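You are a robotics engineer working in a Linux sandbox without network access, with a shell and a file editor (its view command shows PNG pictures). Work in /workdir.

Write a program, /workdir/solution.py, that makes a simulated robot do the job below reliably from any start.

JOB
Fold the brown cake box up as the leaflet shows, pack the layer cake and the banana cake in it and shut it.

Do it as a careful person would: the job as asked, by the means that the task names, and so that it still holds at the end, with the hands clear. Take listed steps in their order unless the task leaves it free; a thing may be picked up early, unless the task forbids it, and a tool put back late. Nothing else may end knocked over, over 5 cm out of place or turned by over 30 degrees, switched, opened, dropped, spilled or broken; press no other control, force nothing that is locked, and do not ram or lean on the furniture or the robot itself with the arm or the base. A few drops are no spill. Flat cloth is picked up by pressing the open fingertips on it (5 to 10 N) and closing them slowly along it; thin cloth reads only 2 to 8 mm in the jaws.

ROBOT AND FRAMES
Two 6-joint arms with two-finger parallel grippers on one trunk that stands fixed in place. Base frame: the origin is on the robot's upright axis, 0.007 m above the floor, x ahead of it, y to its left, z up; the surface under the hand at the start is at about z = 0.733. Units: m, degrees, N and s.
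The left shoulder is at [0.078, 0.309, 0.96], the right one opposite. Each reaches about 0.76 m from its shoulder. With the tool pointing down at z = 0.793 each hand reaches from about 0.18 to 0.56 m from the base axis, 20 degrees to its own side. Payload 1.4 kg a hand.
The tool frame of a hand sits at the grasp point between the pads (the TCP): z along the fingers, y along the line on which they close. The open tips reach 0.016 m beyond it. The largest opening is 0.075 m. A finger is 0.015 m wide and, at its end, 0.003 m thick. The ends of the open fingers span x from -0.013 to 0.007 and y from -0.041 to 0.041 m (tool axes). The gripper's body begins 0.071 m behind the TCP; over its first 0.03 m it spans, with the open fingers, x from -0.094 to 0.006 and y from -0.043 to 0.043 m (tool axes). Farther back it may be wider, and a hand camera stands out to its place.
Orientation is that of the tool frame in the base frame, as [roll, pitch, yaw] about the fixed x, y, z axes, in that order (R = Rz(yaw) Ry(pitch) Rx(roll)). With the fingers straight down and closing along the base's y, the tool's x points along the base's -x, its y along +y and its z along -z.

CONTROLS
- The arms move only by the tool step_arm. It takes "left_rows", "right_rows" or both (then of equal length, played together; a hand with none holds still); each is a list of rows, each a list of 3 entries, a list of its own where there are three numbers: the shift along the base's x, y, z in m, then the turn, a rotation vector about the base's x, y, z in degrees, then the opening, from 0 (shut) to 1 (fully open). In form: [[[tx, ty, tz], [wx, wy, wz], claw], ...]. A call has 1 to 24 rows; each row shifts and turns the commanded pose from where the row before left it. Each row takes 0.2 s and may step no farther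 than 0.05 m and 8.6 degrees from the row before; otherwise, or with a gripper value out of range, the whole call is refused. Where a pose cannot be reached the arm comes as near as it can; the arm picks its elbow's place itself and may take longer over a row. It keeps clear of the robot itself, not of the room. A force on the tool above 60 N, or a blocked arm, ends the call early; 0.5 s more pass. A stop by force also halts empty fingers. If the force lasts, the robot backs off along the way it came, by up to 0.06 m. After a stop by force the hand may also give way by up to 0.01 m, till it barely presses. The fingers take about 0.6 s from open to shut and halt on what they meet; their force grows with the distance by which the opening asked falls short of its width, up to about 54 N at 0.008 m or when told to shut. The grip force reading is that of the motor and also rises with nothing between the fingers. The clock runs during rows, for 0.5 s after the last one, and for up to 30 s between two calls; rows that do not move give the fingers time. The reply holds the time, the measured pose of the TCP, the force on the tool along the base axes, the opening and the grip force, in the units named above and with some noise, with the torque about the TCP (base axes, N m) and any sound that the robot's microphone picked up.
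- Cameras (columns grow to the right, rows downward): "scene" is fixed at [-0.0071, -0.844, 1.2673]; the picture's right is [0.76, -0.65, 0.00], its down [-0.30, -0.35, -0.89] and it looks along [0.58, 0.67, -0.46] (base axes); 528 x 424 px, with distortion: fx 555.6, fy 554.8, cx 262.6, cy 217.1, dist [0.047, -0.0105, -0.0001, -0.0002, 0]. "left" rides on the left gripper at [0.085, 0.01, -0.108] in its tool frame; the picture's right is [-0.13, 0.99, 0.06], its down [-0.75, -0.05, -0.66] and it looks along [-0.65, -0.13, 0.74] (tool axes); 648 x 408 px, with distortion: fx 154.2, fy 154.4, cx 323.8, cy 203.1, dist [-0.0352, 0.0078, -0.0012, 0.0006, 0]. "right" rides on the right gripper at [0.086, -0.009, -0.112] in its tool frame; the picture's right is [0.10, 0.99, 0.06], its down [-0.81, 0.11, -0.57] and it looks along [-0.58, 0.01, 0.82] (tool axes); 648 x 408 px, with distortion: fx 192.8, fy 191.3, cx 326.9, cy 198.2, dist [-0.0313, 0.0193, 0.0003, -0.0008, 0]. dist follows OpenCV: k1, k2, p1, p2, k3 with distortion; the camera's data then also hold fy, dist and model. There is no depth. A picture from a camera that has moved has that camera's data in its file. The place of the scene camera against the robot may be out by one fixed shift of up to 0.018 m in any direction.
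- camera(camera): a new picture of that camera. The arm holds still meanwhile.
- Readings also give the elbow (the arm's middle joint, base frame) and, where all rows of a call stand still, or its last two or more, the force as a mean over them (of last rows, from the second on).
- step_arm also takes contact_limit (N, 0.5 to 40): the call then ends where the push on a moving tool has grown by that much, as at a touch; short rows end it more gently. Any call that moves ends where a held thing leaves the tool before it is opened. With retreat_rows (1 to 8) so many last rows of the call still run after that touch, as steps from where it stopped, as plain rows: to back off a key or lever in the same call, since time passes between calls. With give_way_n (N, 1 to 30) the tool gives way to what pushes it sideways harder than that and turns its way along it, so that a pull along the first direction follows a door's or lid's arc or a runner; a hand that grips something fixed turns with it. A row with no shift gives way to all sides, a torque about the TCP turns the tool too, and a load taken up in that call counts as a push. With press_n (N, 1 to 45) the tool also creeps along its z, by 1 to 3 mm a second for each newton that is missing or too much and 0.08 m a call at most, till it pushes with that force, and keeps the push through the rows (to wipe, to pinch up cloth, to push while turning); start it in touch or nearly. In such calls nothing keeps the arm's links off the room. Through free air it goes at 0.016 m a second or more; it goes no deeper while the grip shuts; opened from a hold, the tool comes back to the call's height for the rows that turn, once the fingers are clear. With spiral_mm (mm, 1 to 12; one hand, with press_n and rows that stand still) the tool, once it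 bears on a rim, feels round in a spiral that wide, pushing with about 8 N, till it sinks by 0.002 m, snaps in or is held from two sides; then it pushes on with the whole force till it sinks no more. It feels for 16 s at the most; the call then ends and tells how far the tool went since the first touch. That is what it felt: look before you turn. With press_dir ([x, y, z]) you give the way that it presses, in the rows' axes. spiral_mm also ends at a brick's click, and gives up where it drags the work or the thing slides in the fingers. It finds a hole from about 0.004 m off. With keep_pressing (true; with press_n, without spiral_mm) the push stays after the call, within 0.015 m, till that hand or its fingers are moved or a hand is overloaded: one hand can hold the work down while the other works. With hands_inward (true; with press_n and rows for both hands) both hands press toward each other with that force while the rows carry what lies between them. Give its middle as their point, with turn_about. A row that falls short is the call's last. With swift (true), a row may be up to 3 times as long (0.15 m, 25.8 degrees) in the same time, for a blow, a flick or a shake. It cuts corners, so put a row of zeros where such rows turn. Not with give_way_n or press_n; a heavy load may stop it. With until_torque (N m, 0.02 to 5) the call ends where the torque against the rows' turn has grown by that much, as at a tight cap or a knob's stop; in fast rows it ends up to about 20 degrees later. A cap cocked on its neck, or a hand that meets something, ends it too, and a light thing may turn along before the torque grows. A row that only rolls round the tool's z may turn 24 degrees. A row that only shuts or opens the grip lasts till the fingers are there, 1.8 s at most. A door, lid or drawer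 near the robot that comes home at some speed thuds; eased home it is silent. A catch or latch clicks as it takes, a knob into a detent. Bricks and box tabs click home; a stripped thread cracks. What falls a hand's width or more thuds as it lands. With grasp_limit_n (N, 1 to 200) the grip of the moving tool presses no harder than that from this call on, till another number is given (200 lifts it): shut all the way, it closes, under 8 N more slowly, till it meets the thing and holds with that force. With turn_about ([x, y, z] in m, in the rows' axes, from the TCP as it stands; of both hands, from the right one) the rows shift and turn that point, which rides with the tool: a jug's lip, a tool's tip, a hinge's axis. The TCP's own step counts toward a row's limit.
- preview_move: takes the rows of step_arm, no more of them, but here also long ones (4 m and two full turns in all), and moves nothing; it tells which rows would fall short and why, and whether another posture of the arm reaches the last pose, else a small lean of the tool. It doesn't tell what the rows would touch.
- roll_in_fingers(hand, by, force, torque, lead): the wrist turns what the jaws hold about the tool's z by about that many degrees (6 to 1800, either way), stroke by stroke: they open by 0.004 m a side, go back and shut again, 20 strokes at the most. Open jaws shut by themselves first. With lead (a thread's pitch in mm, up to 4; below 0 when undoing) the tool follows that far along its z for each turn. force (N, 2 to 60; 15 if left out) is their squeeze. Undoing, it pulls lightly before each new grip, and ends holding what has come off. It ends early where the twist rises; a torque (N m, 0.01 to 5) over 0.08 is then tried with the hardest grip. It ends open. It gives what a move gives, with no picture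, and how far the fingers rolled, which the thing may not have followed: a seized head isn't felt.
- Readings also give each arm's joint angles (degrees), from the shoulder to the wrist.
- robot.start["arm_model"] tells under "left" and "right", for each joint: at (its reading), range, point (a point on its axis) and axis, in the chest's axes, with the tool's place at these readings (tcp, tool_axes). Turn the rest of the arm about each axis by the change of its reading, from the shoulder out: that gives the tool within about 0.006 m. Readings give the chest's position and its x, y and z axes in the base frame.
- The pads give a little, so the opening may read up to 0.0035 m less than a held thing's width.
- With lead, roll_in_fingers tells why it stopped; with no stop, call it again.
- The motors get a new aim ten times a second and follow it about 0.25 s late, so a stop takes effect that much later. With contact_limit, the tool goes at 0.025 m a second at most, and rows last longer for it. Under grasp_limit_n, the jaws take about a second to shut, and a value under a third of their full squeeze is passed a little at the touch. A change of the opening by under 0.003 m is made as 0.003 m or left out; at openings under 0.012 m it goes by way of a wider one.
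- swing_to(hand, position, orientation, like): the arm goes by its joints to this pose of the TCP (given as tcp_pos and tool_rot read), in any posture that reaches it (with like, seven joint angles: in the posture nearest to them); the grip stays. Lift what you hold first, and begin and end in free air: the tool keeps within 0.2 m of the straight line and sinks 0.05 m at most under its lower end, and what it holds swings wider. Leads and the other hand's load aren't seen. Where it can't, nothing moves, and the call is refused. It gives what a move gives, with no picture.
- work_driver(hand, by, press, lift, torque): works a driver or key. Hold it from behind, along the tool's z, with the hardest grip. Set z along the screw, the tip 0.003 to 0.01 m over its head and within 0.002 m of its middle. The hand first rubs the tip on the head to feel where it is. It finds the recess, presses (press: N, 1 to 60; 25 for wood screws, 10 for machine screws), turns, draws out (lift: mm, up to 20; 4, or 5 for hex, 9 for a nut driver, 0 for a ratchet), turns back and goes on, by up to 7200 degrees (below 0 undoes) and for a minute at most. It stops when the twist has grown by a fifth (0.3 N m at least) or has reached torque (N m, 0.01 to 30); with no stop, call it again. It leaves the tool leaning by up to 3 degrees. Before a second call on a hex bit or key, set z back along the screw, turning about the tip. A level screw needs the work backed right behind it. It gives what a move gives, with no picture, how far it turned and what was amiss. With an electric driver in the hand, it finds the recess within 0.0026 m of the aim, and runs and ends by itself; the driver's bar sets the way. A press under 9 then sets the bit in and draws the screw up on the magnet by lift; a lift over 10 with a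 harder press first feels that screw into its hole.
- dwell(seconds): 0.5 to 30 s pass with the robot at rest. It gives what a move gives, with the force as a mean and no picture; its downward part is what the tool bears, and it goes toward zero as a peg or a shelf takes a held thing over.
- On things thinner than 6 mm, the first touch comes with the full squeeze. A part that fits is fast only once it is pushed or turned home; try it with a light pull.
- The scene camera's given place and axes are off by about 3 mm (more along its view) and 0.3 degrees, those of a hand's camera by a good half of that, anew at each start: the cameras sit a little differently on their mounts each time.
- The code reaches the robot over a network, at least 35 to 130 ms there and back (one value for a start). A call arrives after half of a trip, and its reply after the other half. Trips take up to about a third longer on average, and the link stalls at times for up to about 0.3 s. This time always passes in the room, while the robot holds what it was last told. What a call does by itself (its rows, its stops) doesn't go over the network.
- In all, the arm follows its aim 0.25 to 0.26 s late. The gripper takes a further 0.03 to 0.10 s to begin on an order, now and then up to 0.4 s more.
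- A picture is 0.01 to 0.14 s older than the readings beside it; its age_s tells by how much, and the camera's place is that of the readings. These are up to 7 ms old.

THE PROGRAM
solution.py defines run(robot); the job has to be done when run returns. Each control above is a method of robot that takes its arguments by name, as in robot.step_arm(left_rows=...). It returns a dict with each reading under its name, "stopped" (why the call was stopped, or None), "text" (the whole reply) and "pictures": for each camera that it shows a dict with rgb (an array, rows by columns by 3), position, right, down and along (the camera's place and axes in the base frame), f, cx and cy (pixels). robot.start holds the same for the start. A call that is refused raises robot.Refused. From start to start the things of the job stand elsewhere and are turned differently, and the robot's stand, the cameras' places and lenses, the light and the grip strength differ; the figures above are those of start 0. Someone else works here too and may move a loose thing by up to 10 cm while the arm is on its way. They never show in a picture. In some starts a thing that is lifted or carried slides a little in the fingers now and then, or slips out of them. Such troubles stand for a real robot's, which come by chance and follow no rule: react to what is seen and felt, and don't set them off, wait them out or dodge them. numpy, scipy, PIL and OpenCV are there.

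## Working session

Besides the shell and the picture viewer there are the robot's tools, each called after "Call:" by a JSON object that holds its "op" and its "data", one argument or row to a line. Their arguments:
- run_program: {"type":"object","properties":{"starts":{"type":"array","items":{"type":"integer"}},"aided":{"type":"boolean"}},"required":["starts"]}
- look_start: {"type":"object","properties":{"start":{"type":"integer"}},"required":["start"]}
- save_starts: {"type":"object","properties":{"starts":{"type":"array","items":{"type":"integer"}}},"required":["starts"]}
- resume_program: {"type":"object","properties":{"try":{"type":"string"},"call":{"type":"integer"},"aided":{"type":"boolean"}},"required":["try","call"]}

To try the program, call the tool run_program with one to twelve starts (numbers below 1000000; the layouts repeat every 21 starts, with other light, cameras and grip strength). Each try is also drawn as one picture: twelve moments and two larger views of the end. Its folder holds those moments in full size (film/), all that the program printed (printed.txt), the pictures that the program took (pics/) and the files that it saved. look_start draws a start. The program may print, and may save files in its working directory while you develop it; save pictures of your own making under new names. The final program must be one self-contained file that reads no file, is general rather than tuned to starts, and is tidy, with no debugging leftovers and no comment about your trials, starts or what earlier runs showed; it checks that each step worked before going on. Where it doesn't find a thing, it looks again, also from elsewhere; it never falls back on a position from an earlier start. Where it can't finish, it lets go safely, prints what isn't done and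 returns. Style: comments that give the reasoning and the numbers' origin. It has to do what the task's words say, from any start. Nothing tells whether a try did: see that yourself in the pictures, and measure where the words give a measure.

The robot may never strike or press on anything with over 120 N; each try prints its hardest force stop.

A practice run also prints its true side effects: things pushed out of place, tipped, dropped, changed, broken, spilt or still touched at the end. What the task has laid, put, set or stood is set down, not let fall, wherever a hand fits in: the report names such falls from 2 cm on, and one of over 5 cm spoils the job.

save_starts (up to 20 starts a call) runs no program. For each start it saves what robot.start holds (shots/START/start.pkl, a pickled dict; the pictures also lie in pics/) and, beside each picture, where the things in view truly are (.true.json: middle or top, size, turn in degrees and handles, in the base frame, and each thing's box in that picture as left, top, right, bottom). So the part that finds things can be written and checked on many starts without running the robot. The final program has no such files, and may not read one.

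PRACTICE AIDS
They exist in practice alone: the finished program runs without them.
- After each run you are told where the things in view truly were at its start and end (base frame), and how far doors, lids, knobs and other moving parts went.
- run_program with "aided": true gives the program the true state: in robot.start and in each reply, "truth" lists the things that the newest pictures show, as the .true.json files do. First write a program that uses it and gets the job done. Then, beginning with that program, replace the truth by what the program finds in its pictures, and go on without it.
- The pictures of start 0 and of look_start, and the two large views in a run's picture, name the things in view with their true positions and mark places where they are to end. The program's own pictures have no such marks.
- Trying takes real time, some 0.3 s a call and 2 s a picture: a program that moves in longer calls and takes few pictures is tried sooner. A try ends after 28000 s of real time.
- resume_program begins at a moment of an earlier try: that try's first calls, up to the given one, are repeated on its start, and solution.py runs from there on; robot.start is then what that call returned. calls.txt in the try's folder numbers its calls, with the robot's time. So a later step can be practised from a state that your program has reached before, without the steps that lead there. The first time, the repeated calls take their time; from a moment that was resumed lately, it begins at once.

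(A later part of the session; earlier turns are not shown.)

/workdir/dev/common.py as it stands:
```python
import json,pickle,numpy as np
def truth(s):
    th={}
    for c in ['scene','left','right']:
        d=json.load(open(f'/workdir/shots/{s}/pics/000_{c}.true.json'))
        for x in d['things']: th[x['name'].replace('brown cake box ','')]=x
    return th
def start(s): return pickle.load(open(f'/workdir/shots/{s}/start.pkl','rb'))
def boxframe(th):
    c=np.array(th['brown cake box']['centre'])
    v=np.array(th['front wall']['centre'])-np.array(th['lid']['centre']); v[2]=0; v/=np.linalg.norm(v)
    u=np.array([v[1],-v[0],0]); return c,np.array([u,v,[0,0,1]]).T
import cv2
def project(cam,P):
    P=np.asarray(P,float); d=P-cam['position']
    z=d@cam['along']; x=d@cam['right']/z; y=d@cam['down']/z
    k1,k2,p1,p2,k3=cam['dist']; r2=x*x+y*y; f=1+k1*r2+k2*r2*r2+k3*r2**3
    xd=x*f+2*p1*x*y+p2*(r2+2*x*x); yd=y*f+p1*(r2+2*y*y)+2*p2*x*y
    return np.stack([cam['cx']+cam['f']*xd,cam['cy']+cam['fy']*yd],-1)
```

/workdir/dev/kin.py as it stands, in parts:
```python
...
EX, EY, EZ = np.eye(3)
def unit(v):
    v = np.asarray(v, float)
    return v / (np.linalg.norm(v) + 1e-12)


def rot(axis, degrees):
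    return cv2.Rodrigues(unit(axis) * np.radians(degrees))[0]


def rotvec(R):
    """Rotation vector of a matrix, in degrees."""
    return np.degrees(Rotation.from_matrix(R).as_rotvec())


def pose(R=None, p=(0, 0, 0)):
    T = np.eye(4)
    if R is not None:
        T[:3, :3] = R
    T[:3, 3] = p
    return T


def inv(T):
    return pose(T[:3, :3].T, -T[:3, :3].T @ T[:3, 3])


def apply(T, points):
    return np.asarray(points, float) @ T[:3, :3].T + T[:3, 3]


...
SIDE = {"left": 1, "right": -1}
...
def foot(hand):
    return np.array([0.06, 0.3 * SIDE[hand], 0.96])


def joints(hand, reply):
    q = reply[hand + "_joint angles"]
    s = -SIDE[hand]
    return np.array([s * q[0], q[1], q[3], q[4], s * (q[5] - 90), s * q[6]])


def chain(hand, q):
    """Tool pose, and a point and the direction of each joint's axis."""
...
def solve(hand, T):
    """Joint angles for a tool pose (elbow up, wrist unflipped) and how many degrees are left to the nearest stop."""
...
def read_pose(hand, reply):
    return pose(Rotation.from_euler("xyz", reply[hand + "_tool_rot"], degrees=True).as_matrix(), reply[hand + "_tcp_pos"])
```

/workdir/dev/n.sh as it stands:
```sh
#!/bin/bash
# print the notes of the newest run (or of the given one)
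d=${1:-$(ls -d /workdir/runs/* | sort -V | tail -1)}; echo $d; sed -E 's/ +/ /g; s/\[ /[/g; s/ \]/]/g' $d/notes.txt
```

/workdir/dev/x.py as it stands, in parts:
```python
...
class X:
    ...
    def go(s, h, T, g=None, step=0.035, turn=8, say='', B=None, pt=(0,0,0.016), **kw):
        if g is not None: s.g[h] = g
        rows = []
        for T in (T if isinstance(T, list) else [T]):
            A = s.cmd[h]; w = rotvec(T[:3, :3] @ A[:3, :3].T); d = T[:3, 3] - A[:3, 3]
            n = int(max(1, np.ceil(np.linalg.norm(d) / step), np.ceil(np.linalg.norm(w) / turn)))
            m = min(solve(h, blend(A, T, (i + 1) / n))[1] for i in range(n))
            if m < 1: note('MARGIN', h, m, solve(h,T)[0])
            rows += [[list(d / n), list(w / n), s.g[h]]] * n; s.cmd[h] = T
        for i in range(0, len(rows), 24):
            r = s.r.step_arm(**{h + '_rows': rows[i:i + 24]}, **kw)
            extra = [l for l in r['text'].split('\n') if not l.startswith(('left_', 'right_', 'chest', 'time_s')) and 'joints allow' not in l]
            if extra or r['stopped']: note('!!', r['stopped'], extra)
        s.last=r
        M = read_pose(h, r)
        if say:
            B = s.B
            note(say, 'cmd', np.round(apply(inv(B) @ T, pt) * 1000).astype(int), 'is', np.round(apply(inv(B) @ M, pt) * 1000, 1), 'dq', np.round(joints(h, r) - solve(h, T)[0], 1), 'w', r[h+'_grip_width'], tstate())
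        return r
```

```bash
/workdir/dev/n.sh
```

```text
/workdir/runs/005_start4
[1] MARGIN left -25.3669 [-39.499 79.846 13.7608 63.1913 19.0578 23.5683]
[2] !! None ["left hand out of reach, approached as far as the arm can: row 10 (row 10: the arm can't take that pose from this posture; short by 0.02 m and 4.0 degrees)"]
[2] MARGIN left -24.0245 [-39.499 88.0287 13.7608 55.0085 19.0578 23.5683]
[3] hold cmd [10 50 -18] is [-21.5 84.5 6.9] dq [0.4 -15.9 25.7 -8.5 -4.2 -8.8] w 0.0 box [0.497, -0.177, 0.749] 174.0 t0 
[5] down cmd [-165 -30 -6] is [-165.4 -30.3 -5.3] dq [-0.2 -0.2 0.4 -0.4 -0.2 -0.] w 0.0 box [0.497, -0.177, 0.749] 174.0 t0 
[9] lift cmd [-155 -30 -6] is [-164.4 -30.9 -5.7] dq [0.3 -1.3 1.7 0. -0.6 0.1] w 0.0 box [0.497, -0.177, 0.749] 174.0 t0 
[10] lift cmd [-145 -30 -6] is [-163.7 -31. -5.3] dq [0.2 -2.5 2. 2.4 -1.9 -0.2] w 0.0 box [0.497, -0.177, 0.749] 174.0 t0 
[11] lift cmd [-135 -30 -6] is [-164. -31.3 -6.3] dq [0.4 -3.4 2.2 5.1 -2.5 -0.5] w 0.0 box [0.497, -0.177, 0.749] 174.0 t0 
[12] lift cmd [-130 -30 -3] is [-163. -31.2 -4.7] dq [0.4 -3.3 2.2 5.8 -3. -0.9] w 0.0 box [0.497, -0.177, 0.749] 174.0 t0 
[13] lift cmd [-130 -30 2] is [-163.1 -31.1 -4.3] dq [0.4 -1.9 2. 4.9 -3. -0.9] w 0.0 box [0.497, -0.177, 0.749] 174.0 t0 
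[14] lift cmd [-130 -30 7] is [-163.3 -30.9 -3.9] dq [0.4 -0.5 1.7 4.3 -3. -0.9] w 0.0 box [0.497, -0.177, 0.749] 174.0 t0 
[15] lift cmd [-128 -30 12] is [-140.8 -28.3 5.5] dq [0.3 0.5 0.3 1.4 -1.4 -0.7] w 0.0 box [0.497, -0.177, 0.749] 174.0 t0 
[16] lift cmd [-126 -30 18] is [-130.9 -27.1 13.5] dq [0.3 0.7 0.5 -1. -0.8 -0.4] w 0.0 box [0.497, -0.177, 0.749] 174.0 t0 
[17] lift cmd [-122 -30 24] is [-124.4 -28.8 21.2] dq [0.2 0.5 0.5 -1.1 -0.4 0.1] w 0.0 box [0.497, -0.177, 0.749] 174.0 t0 
[18] lift cmd [-118 -30 30] is [-120.9 -28.8 26.8] dq [0.2 0.4 0.7 -1.2 -0.2 0.3] w 0.0 box [0.497, -0.177, 0.749] 174.0 t0 
[19] lift cmd [-112 -30 32] is [-111.7 -28.4 32.1] dq [0.2 0. 0.4 -1. -0. 0.4] w 0.0 box [0.497, -0.177, 0.749] 174.0 t0 
[20] lift cmd [-105 -30 32] is [-105.4 -29.8 31.2] dq [0.2 0. 0.8 -1.3 0.1 0.3] w 0.0 box [0.497, -0.177, 0.749] 174.0 t0 
[23] bend60 cmd [-109 -30 30] is [-108.7 -30.4 30.3] dq [0.1 -0.3 0.5 -0.5 0.3 0.3] w 0.0 box [0.497, -0.177, 0.749] 174.0 t0 
[24] free cmd [-160 -30 15] is [-159.1 -32. 11.6] dq [-0.3 0.9 -0.2 -0.2 0.3 -0.3] w 0.0 box [0.497, -0.177, 0.749] 174.0 t0 
[26] bend90 cmd [-91 -30 35] is [-90.9 -31.2 35.5] dq [-0. -0.4 0.5 -0.5 0.3 0.3] w 0.0 box [0.497, -0.177, 0.749] 174.0 t0 
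[27] free cmd [-160 -30 15] is [-159.1 -29.9 12.5] dq [0.1 0.8 -0.4 -0. 0.3 0.1] w 0.0 box [0.497, -0.177, 0.749] 174.0 t0 
[29] bend110 cmd [-79 -30 33] is [-79.8 -29.9 33.1] dq [0.2 -0.5 0.6 -0.6 0.4 0.4] w 0.0 box [0.497, -0.177, 0.749] 174.0 t0 
[30] free cmd [-160 -30 15] is [-161.2 -30.9 12.3] dq [0. 0.5 0.1 -0.2 0.3 0.1] w 0.0 box [0.497, -0.177, 0.749] 174.0 t0 
[32] bend130 cmd [-69 -30 27] is [-68.5 -30.2 26.6] dq [0.2 -0.2 0.3 -0.5 0.4 0.4] w 0.0 box [0.498, -0.177, 0.749] 174.0 t0 
[33] free cmd [-160 -30 15] is [-160.9 -31.6 14.2] dq [-0.1 0.1 -0.1 0.4 0.3 -0.1] w 0.0 box [0.498, -0.177, 0.749] 174.0 t0 
[35] bend150 cmd [-61 -30 17] is [-62.6 -30.6 17.7] dq [0.1 -0.3 0.3 0.1 0.4 0.4] w 0.0 box [0.498, -0.177, 0.749] 174.0 t0 
[36] free cmd [-160 -30 15] is [-159.8 -32.2 12.6] dq [-0.3 0.6 -0.1 -0. 0.3 -0.3] w 0.0 box [0.498, -0.177, 0.749] 174.0 t0 
[38] box [0.498, -0.177, 0.749] 174.0 t0 
[39] box [0.498, -0.177, 0.749] 174.0 t0 
```

```bash
cd /workdir/dev; cat > model.py <<'EOF'


CARD = 0.003


def build_blank():
    """Each panel as (parent, a point of its crease, the crease's axis, outline), lying flat, in mm."""
    def both(half):
        return half + [(-u, v) for u, v in reversed(half)]
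    panels = {
        "base": (None, (0, 0), EX, both([(91.4, -81.5), (91.4, 81.5)])),
        "front": ("base", (0, 81.5), EX, both([(92.7, 81.5), (92.7, 134.5)])),
        "top": ("front", (0, 134.5), EX, both([(89.3, 134.5), (89.3, 141.3)])),
        "inner": ("top", (0, 141.3), EX, both([(89, 141.3), (86.3, 193.2), (67.5, 193.2), (66, 196.3), (35.5, 196.3), (34, 193.2)])),
        "back": ("base", (0, -81.5), -EX, both([(92.7, -134.5), (92.7, -81.5)])),
        "lid": ("back", (0, -134.5), -EX, both([(87, -287.2), (87, -134.5)])),
        "flap": ("lid", (0, -287.2), -EX, both([(71, -333), (83, -287.2)])),
    }
    for s, name in ((-1, "near "), (1, "far ")):
        ear = [(95, 78.3), (142.5, 78.3), (142.5, 119), (133.3, 139.3), (95, 139.3)]
        wing = [(87, -283), (132.2, -264.5), (132.2, -191.5), (120.5, -168.5), (105.5, -150.5), (87, -139.7)]
        panels[name + "side"] = ("base", (s * 91.4, 0), -s * EY, [(s * u, v) for u, v in ((91.4, -78.3), (144.8, -78.3), (144.8, 78.3), (91.4, 78.3))][::s])
        panels[name + "front ear"] = (name + "side", (0, 78.3), EX, [(s * u, v) for u, v in ear][::s])
        panels[name + "back ear"] = (name + "side", (0, -78.3), -EX, [(s * u, -v) for u, v in ear][::-s])
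        panels[name + "wing"] = ("lid", (s * 87, 0), -s * EY, [(s * u, v) for u, v in wing][::s])
    return {name: (parent, np.array([*at, 0]) / 1000, axis, np.array([[u, v, 0] for u, v in outline]) / 1000)
            for name, (parent, at, axis, outline) in panels.items()}


PANELS = build_blank()
CREASES = [name for name in PANELS if name != "base"]


def panel_frames(angles):
    """For each panel, the move from its flat place to its folded one, in the box's frame."""
    frames = {"base": np.eye(4)}
    for name in CREASES:
        parent, at, axis, _ = PANELS[name]
        R = rot(axis, angles.get(name, 0.0))
        frames[name] = frames[parent] @ pose(R, at - R @ at)
    return frames


def within(outline, points):
    """Which of the points (u, v) lie inside a panel's outline."""
    a, b = outline[:, None, :2], np.roll(outline, -1, 0)[:, None, :2]
    u, v = points[:, 0], points[:, 1]
    straddles = (a[..., 1] > v) != (b[..., 1] > v)
    cut = a[..., 0] + (v - a[..., 1]) * (b[..., 0] - a[..., 0]) / (b[..., 1] - a[..., 1] + 1e-12)
    return (straddles & (u < cut)).sum(0) % 2 == 1


def edge_marks(spacing=0.006):
    """Points along each panel's cut edges, with the edge's outward direction."""
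    marks = {}
    for name, (_, _, _, outline) in PANELS.items():
        points, outward = [], []
        for a, b in zip(outline, np.roll(outline, -1, 0)):
            n = int(np.linalg.norm(b - a) / spacing)
            points += [a + (b - a) * (i + 0.5) / n for i in range(n)]
            outward += [np.cross(unit(b - a), EZ)] * n
        points, outward = np.array(points), np.array(outward)
        joined = np.any([within(p[3], points + 0.0005 * outward) for p in PANELS.values()], 0)
        marks[name] = points, outward, joined
    return marks


MARKS = edge_marks()
EOF
cat > cal0.py <<'EOF'
from common import *
exec(open('kin.py').read()); exec(open('model.py').read())
import sys
np.set_printoptions(precision=2,suppress=True,linewidth=170)
def campose(c):
    R=np.column_stack([c['right'],c['down'],c['along']]); U,_,V=np.linalg.svd(R)
    return pose(U@V,c['position'])
def proj(c,Pc):
    z=np.maximum(Pc[:,2],1e-3); x=Pc[:,0]/z; y=Pc[:,1]/z
    k1,k2,p1,p2,k3=c['dist']; r2=np.minimum(x*x+y*y,9); f=1+k1*r2+k2*r2*r2+k3*r2**3
    return np.stack([c['cx']+c['f']*(x*f+2*p1*x*y+p2*(r2+2*x*x)),c['cy']+c['fy']*(y*f+p1*(r2+2*y*y)+2*p2*x*y)],-1)
P=np.vstack([m[0][~m[2]] for m in MARKS.values()]); O=np.vstack([m[1][~m[2]] for m in MARKS.values()])
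k=~np.any([within(p[3],P+0.006*O) for p in PANELS.values()],0); P=P[k]+[0,0,CARD/2]; O=O[k]
def samp(im,px): return cv2.remap(im,px[...,0].astype(np.float32),px[...,1].astype(np.float32),cv2.INTER_LINEAR,borderMode=cv2.BORDER_REPLICATE)
def fit(c,T):
    # T: box->camera
    im=cv2.GaussianBlur(c['rgb'].astype(np.float32),(0,0),0.6); H,W=im.shape[:2]
    ch=np.log((im[...,[0,2]]+8)/(im[...,[1]]+8))
    g=np.array([[u,v,0] for u in np.arange(-.08,.081,.01) for v in np.arange(-.28,.15,.01)])
    px=proj(c,apply(T,g)); ok=(px>0).all(1)&(px<[W-1,H-1]).all(1)&(apply(T,g)[:,2]>0.03)
    s=samp(ch,px[None,ok])[0]; b=samp(im,px[None,ok])[0]; good=(s[:,0]-s[:,1]>0.25)&(b[:,0]>90)
    m=np.median(s[good],0); lum=np.median(b[good,0])
    L=np.exp(-0.5*(((ch-m)/[0.07,0.12])**2).sum(-1)**1.5).astype(np.float32)*(im[...,0]>0.5*lum)
    dark=cv2.dilate(cv2.erode((im.max(-1)<0.45*lum).astype(np.uint8),np.ones((4,4))),np.ones((9,9))).astype(np.float32)
    for R in [25,25,16,10,6,4,3,3]:
        Pc=apply(T,P); px=proj(c,Pc); t=proj(c,apply(T,P+1e-4*np.cross(EZ,O)))-px; o=proj(c,apply(T,P+1e-4*O))-px
        n=np.stack([t[:,1],-t[:,0]],1); n/=np.linalg.norm(n,axis=1)[:,None]+1e-12; n*=np.sign((n*o).sum(1))[:,None]
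        ok=(px>4).all(1)&(px<[W-5,H-5]).all(1)&(Pc[:,2]>0.03)&(np.hypot(Pc[:,0],Pc[:,1])<2.3*Pc[:,2])
        d=np.arange(-R-3,R+3.1,0.5); pts=px[:,None]+d[None,:,None]*n[:,None]
        l=samp(L,pts); col=samp(im,pts); dk=samp(dark,pts)[:,6:-6]
        step=l[:,1:-11]*(1-l[:,11:-1]); gr=np.linalg.norm(col[:,5:-7]-col[:,7:-5],axis=-1)
        sc=step*gr**(0.3 if R>6 else 1)*(dk<0.5); j=np.clip(sc.argmax(1),1,sc.shape[1]-2); i=np.arange(len(j))
        a,b_,c_=gr[i,j-1],gr[i,j],gr[i,j+1]
        r=d[6:-6][j]+0.5*np.clip(0.5*(a-c_)/np.minimum(a-2*b_+c_,-1e-3),-1,1); ok&=(step[i,j]>0.3)&(sc[i,j]>0)
        J=np.stack([((proj(c,Pc+1e-5*e)-px)*n).sum(1)/1e-5 for e in np.eye(3)],1); J=np.hstack([J,np.cross(Pc,J)])[ok]; r=r[ok]
        x=np.zeros(6)
        for it in range(8):
            w=1/(1+((r-J@x)/max(0.5,R/(2+it)))**2)**2
            A=J.T@(J*w[:,None]); x=np.linalg.solve(A+np.diag([1e4]*3+[300]*3),J.T@(w*r))
        T=pose(cv2.Rodrigues(x[3:])[0],x[:3])@T
    return T,A,np.median(abs(r-J@x)),ok.sum()
if __name__=='__main__':
    log=pickle.load(open(sys.argv[1]+'/log.pkl','rb')); out=[]; ims=[]
    for name,kw,r in log:
        if 'time_s' in r: last=r
        th={x['name'].replace('brown cake box ',''):x for x in r['truth']}
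        try: c,R=boxframe(th); B=pose(R,c)
        except KeyError: pass
        for h,c in r['pictures'].items():
            C=campose(c)
            try: T,A,e,n=fit(c,inv(C)@B)
            except Exception: continue
            Ct=B@inv(T)
            if h=='scene': print(h,n,round(e,2),(Ct-C)[:3,3]*1000,rotvec(Ct[:3,:3]@C[:3,:3].T)); continue
            M=read_pose(h,last); Tt=Ct@inv(C)@M; q=joints(h,last)
            print(h[0],n,round(e,2),'dp',np.round((Tt-M)[:3,3]*1000,1),'q',np.round(q),'dq',np.round(solve(h,Tt)[0]-q,1))
            out.append((h,q,M,C,Ct,A,e,n))
            im=c['rgb'].copy()
            for p in proj(c,apply(T,P)): cv2.circle(im,(int(p[0]*8),int(p[1]*8)),6,(0,0,255),-1,16,3)
            ims.append(im[::-1,::-1])
    pickle.dump(out,open(sys.argv[1]+'/poses.pkl','wb'))
    ims=ims[2::5][:6]
    cv2.imwrite('/tmp/a.png',np.vstack([np.hstack(ims[i:i+2]) for i in (0,2,4)])[...,::-1])
EOF
python3 cal0.py ../runs/004_start0
```

```text
scene 256 0.19 [ 8.64  9.52 -2.07] [ 0.   -0.03  0.11]
r 209 0.23 dp [ 3.9 -2.  -0.6] q [ 15.  12. 100.  68.  -0.  15.] dq [-1.8  1.3 -1.2  0.7 -1.7  0.8]
l 210 0.29 dp [-2.2 -4.5  0.5] q [28.  5. 97. 77. -0. 28.] dq [ 1.4 -3.1  2.7 -2.1  3.1 -0.4]
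r 97 0.16 dp [-3.2 -0.5 -6.7] q [ 36.  26.  98.  51.  -8. -36.] dq [-0.5  0.6  0.8 -1.  -0.8  2.8]
r 152 0.25 dp [ 4.8 -1.8 -4.9] q [-3. 46. 72. 69. 13.  4.] dq [-1.3  1.7 -2.1  0.5 -2.1  1.5]
r 216 0.25 dp [ 3.  -2.6 -0.7] q [  8.   8. 109.  41.  -6.  35.] dq [-1.4  1.1 -0.9  0.7 -1.9  1.2]
r 182 0.31 dp [-1.2  3.  -3.7] q [  3.  19.  96.  69.   4. -91.] dq [-0.5  1.1 -0.9  0.6 -2.   2.1]
scene 252 0.17 [ 8.62  9.59 -2.29] [ 0.01 -0.04  0.11]
r 117 0.19 dp [ 0.3 -2.4 -1.2] q [ 15.  37.  69.  55. -11.  -7.] dq [-1.   0.8 -1.   0.9 -1.6  1.7]
r 175 0.23 dp [ 4.3 -4.4 -2.2] q [23. 20. 96. 66.  4. 77.] dq [-1.5  0.8 -0.4  0.3 -1.   1.4]
r 126 0.26 dp [0.2 3.3 1. ] q [  7.  38.  74.  66. -28. -30.] dq [-0.3  0.6 -0.7  0.3 -1.3  2.7]
r 122 0.27 dp [ 3.  -5.8 -1.9] q [27. 39. 86. 23.  3. 51.] dq [-1.5  1.2 -1.9  2.3 -2.3  1.1]
scene 258 0.17 [ 8.73  9.34 -2.45] [ 0.02 -0.04  0.13]
r 129 0.23 dp [ 3.1 -5.  -4.1] q [30. 40. 86. 28. 10. 42.] dq [-1.4  0.9 -0.7  0.7 -1.7  1.3]
r 136 0.2 dp [ 4.4 -2.2  0.2] q [-14.  59.  47.  69. -21.  13.] dq [-0.9  2.4 -3.9  2.1 -2.1  2.1]
r 111 0.16 dp [-3.9  2.3 -6. ] q [ 32.  22.  90.  67. -10. -52.] dq [-0.1  0.3  1.1 -1.3 -1.   3.3]
r 81 0.19 dp [ 0.  -1.7 -5.1] q [ 35.  60.  54.  80.  -3. -36.] dq [-0.9  1.9 -2.   1.3 -1.2  1.9]
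scene 257 0.2 [ 8.78  9.44 -2.76] [ 0.03 -0.05  0.13]
r 111 0.18 dp [1.  4.1 1.1] q [  2.  35.  96.  65. -27. -79.] dq [-0.2  0.8 -1.1  0.6 -1.5  2.9]
r 193 0.3 dp [ 1.5  1.5 -2.9] q [  2.   3. 133.  27.  -9. -46.] dq [-1.1  1.6 -1.3  0.6 -2.2  1.4]
r 84 0.32 dp [ 0.5 -0.7 -1.3] q [ 20.  54.  67.  78. -11. -60.] dq [-0.8  1.6 -2.3  1.6 -1.3  1.8]
r 159 0.24 dp [-1.1  3.2 -2.5] q [ -1.  -4. 129.  41. -17. -96.] dq [-0.4  1.4 -1.1  1.1 -1.7  2.2]
scene 244 0.21 [ 8.79  9.34 -2.78] [ 0.03 -0.06  0.13]
r 127 0.2 dp [ 4. -1. -3.] q [ 8. 51. 78. 50. -0.  8.] dq [-1.   1.4 -1.7  0.7 -1.7  1.4]
r 118 0.18 dp [ 3.5 -0.9 -1.6] q [ 8. 54. 79. 47. -0.  8.] dq [-1.   1.6 -2.5  1.6 -1.6  1.5]
l 204 0.23 dp [-1.2 -9.8 -2.6] q [-49.  69.  25.  67. -13. -58.] dq [-0.  -1.4  3.9 -4.2  2.2 -0.6]
l 196 0.2 dp [-6.3 -5.1 -5.7] q [-47.  58.  43.  64.   5.  31.] dq [-0.3 -2.9  6.9 -5.7  1.5 -1.2]
l 116 0.19 dp [ 0.6 -1.7  1.2] q [-38.  60.  54.  31.  -9. -62.] dq [ 0.5 -1.1  2.8 -3.3  2.2 -0.2]
l 164 0.18 dp [-2.7 -5.3 -2. ] q [-36.  54.  72.  58.  30.  58.] dq [ 0.1 -1.5  3.7 -4.6  2.1 -1.7]
scene 212 0.24 [ 7.56 10.33 -2.55] [-0.01 -0.06 -0.02]
l 165 0.22 dp [ 1.3 -2.9 -0.2] q [-37.  31.  78.  53.   1. -66.] dq [ 0.5 -1.4  3.1 -3.8  1.7 -0.8]
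l 197 0.21 dp [-1.5 -1.6 -4.9] q [-46.  52.  81.  13. -17.  39.] dq [ 0.3 -0.6  2.4 -3.3  1.9 -0.6]
l 171 0.16 dp [-0.9 -1.5 -1.7] q [-38.  67.  43.  63.  36. -33.] dq [ 0.3 -3.1  7.4 -6.7  1.8 -1.2]
l 244 0.31 dp [ 0.4 -4.6  1.8] q [-40.  27.  93.  40.   3. -66.] dq [ 0.2 -0.7  1.6 -2.6  1.5 -1.2]
scene 213 0.21 [ 7.32 10.29 -2.08] [-0.02 -0.06 -0.03]
l 215 0.23 dp [ 0.3 -4.3 -0.8] q [-52.  49.  54.  51. -11. -68.] dq [ 0.3 -0.8  2.4 -3.   1.8 -0.7]
l 224 0.17 dp [-5.2 -7.4 -3.2] q [-41.  51.  47.  77.  24.  12.] dq [-0.5 -3.1  6.5 -6.   1.5 -1.9]
l 149 0.16 dp [ -7.2  -4.3 -11.7] q [-54.  44.  59.  67. -20.  25.] dq [-0.4 -2.2  5.8 -5.3  1.6 -1.7]
l 179 0.16 dp [-1.9 -6.3  2.1] q [-32.  39.  74.  60.  26. -21.] dq [-0.2 -1.6  2.8 -3.5  1.6 -1.6]
scene 213 0.25 [ 7.5  10.3  -2.98] [ 0.01 -0.09 -0.02]
l 206 0.18 dp [-1.8 -6.2  0.3] q [-32.  53.  53.  70.  28.  -5.] dq [-0.1 -2.6  5.2 -5.3  1.9 -1.6]
l 128 0.32 dp [ 0.7 -3.  -8.6] q [-47.  60.  53.  80. -16. -71.] dq [ 0.6 -2.   5.2 -5.5  2.  -0.9]
l 222 0.22 dp [-0.7 -3.5  3.1] q [-34.  45.  82.  29.  21. -36.] dq [ 0.1 -1.   2.2 -3.1  1.6 -1. ]
l 209 0.22 dp [-2.5 -4.9 -2.6] q [-36.  42.  73.  41.  -0.  18.] dq [ 0.1 -1.2  3.1 -3.5  1.7 -1.2]
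scene 213 0.25 [ 7.65 10.19 -3.05] [ 0.01 -0.09 -0.  ]
```

View /tmp/a.png

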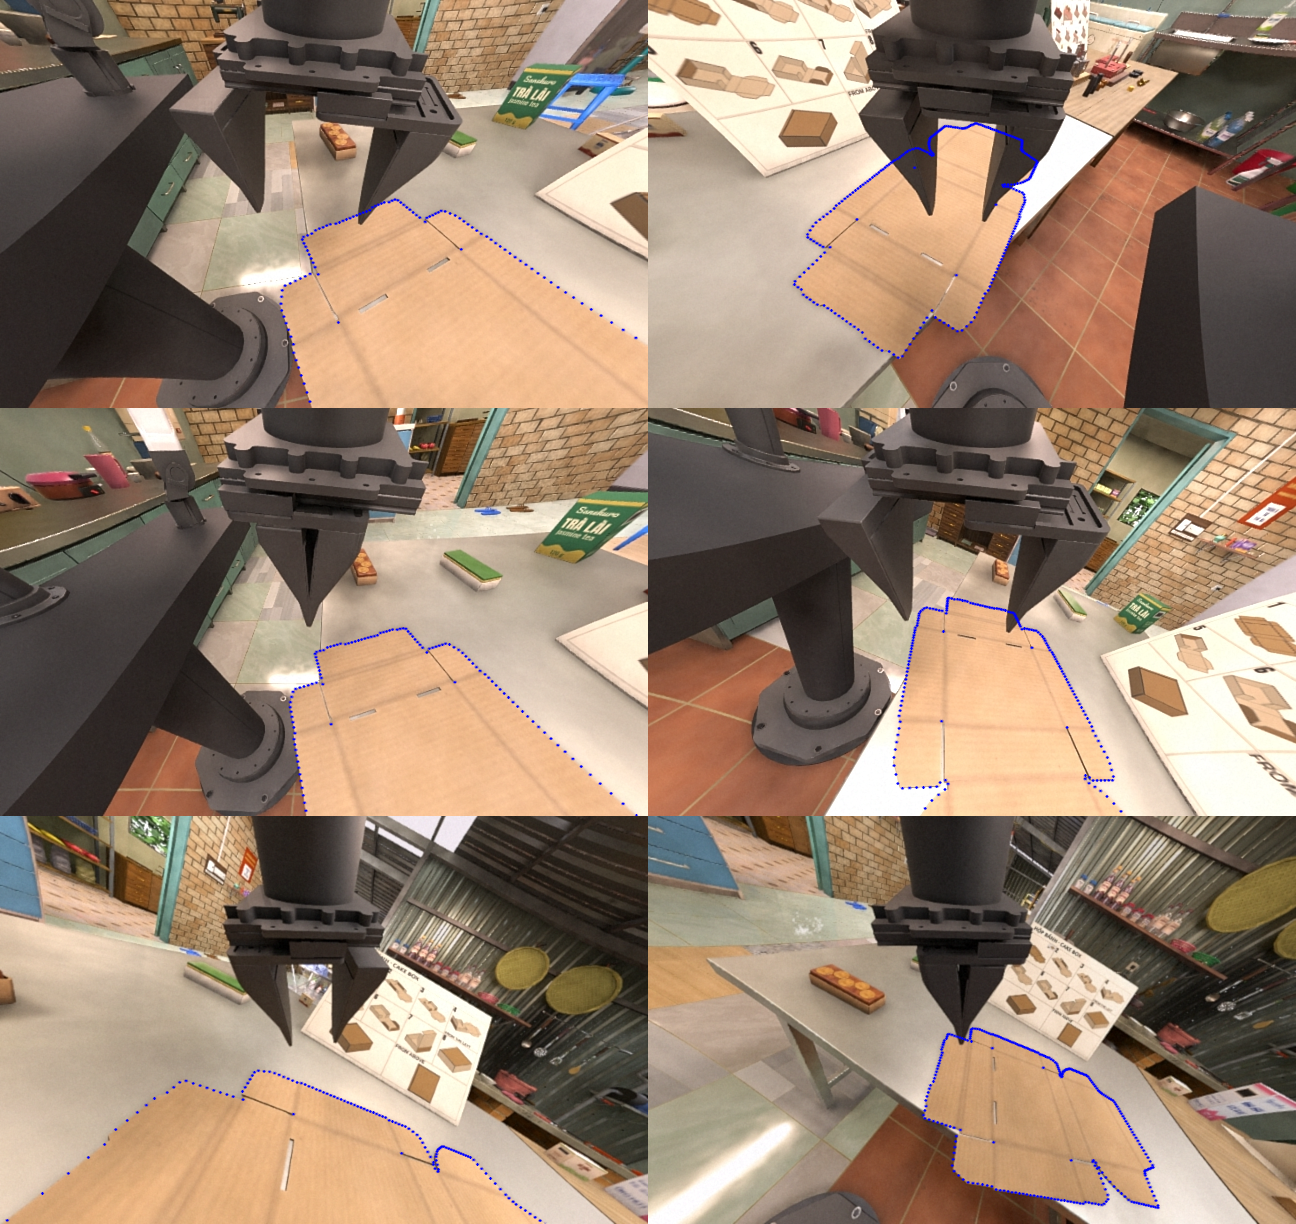

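```bash
cd /workdir/dev; cat > cal1.py <<'EOF'
from cal0 import *
from scipy.optimize import least_squares
data=pickle.load(open(sys.argv[1]+'/poses.pkl','rb'))
def tw(x): return pose(cv2.Rodrigues(np.radians(x[3:6]))[0],x[:3]/1000)
def grav(h,q):
    T,p,a=chain(h,q)
    ms=[(1,1.4,(p[1]+p[2])/2),(2,0.9,(p[2]+p[3])/2),(3,0.45,(p[3]+p[4])/2),(4,0.35,p[4]),(5,0.6,p[4]+T[:3,2]*0.075)]
    return np.array([sum(m*9.81*np.cross(c-p[j],-EZ)@a[j] for k,m,c in ms if k>=j) for j in range(6)])
groups={'off':(0,6,[3]*6),'base':(6,12,[5]*3+[1]*3),'cam':(12,18,[2]*3+[.2]*3),'sag':(18,24,[.3]*6),'scale':(24,30,[2]*6),'back':(30,36,[.5]*6),'camrot':(15,18,[2]*3)}
for h in ('right','left'):
    D=[d for d in data if d[0]==h and d[6]<0.4]
    G=[grav(h,d[1]) for d in D]; S=[np.sign(D[i][1]-D[max(i-1,0)][1]) for i in range(len(D))]
    for use in (['off','cam'],['off','cam','sag'],['off','cam','base'],['off','cam','base','sag'],['off','cam','base','sag','camrot'],['off','cam','base','sag','back'],['off','cam','base','sag','scale']):
        sig=np.full(36,1e-4)
        for u in use: sig[groups[u][0]:groups[u][1]]=groups[u][2]
        def errs(y):
            x=y*sig; out=[]
            for (hh,q,M,C,Ct,A,e,n),g,s in zip(D,G,S):
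                F=pose(None,foot(h))
                Tp=F@tw(x[6:12])@inv(F)@chain(h,q+x[:6]+x[18:24]*g+x[24:30]*(q-[0,40,70,60,0,0])/100+x[30:36]*s)[0]@inv(chain(h,q)[0])@M
                Tt=Ct@inv(tw(x[12:18]))@inv(C)@M
                out.append([*(Tt-Tp)[:3,3]*1000,*rotvec(Tt[:3,:3]@Tp[:3,:3].T)])
            return np.array(out)
        r=least_squares(lambda y:np.r_[(errs(y)/[.7,.7,.7,.2,.2,.2]).ravel(),y],np.zeros(36),loss='soft_l1')
        print(h,use,errs(r.x).std(0))
        if len(use)>3:
          for u in use[-1:] if len(use)>4 else use: print('     ',u,(r.x*sig)[groups[u][0]:groups[u][1]])
EOF
python3 cal1.py ../runs/004_start0
```

```text
right ['off', 'cam'] [2.01 1.42 1.68 0.33 0.38 0.27]
right ['off', 'cam', 'sag'] [1.66 1.42 1.59 0.35 0.34 0.27]
right ['off', 'cam', 'base'] [1.11 1.19 1.17 0.18 0.36 0.25]
right ['off', 'cam', 'base', 'sag'] [1.02 1.11 1.18 0.17 0.32 0.25]
      off [-0.3   1.66 -0.32  1.02 -1.89  2.36]
      cam [-0.65  1.92  3.27 -0.14  0.02  0.05]
      base [ 1.79 -4.9  -3.01 -0.1  -1.3  -0.03]
      sag [ 0.   -0.02 -0.06  0.51  0.21 -0.  ]
right ['off', 'cam', 'base', 'sag', 'camrot'] [1.02 1.11 1.19 0.17 0.33 0.25]
      camrot [-0.14 -0.17  0.34]
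right ['off', 'cam', 'base', 'sag', 'back'] [0.95 1.06 1.18 0.15 0.33 0.21]
      back [-0.06 -0.01 -0.01 -0.06 -0.12 -0.11]
right ['off', 'cam', 'base', 'sag', 'scale'] [1.02 1.19 1.17 0.11 0.3  0.24]
      scale [-0.34  0.63 -0.22 -0.98 -1.17  0.06]
left ['off', 'cam'] [2.32 1.97 2.94 0.3  0.33 0.33]
left ['off', 'cam', 'sag'] [2.26 1.64 2.27 0.37 0.18 0.33]
left ['off', 'cam', 'base'] [1.08 1.68 1.26 0.21 0.26 0.22]
left ['off', 'cam', 'base', 'sag'] [1.02 1.68 1.26 0.21 0.19 0.22]
      off [ 0.85 -0.96 -0.42 -1.52  2.84 -0.65]
      cam [-2.01 -0.99  4.13  0.   -0.13 -0.06]
      base [-8.81  1.71 -4.14  0.72 -0.71  0.09]
      sag [0.   0.07 0.08 0.41 0.14 0.  ]
left ['off', 'cam', 'base', 'sag', 'camrot'] [1.02 1.68 1.25 0.21 0.19 0.22]
      camrot [ 0.04 -0.61  0.44]
left ['off', 'cam', 'base', 'sag', 'back'] [0.73 1.88 1.05 0.19 0.24 0.23]
      back [-0.13 -0.05 -0.05 -0.11 -0.12 -0.02]
left ['off', 'cam', 'base', 'sag', 'scale'] [1.   1.67 1.32 0.16 0.18 0.21]
      scale [ 0.11  0.5   0.54 -0.06 -0.43 -0.04]
```

```bash
cd /workdir/dev; cat > fr.py <<'EOF'
from cal0 import *
rows=[]
for d in sys.argv[1:]:
  log=pickle.load(open(d+'/log.pkl','rb'))
  cmd={h:read_pose(h,log[0][2]) for h in SIDE}
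  for name,kw,r in log[1:]:
    if name!='step_arm': continue
    for h in SIDE:
        if h+'_rows' in kw:
            for t,w,g in kw[h+'_rows']:
                prev=cmd[h]; cmd[h]=pose(rot(w,np.linalg.norm(w))@cmd[h][:3,:3],cmd[h][:3,3]+t)
            q=solve(h,cmd[h])[0]; v=q-solve(h,prev)[0]
            if cmd[h][2,3]>0.77: rows.append((d,h,v,solve(h,read_pose(h,r))[0]-q,q))
im=np.full((600,1500,3),255,np.uint8)
for j in range(6):
  for k,h in enumerate(SIDE):
    cx,cy=125+250*j,150+300*k
    cv2.line(im,(cx-120,cy),(cx+120,cy),0); cv2.line(im,(cx,cy-140),(cx,cy+140),0)
    for t in (-1,1): cv2.line(im,(cx-5,cy+t*70),(cx+5,cy+t*70),0)
    for d,hh,v,e,q in rows:
        if hh==h: cv2.circle(im,(int(cx+np.clip(v[j]*12,-120,120)),int(cy-np.clip(e[j]*70,-140,140))),3,[(255,0,0),(0,0,255),(0,160,0)][sys.argv[1:].index(d)],-1)
cv2.imwrite('/tmp/a.png',im)
EOF
python3 fr.py ../runs/004_start0
```

```text
(no output)
```

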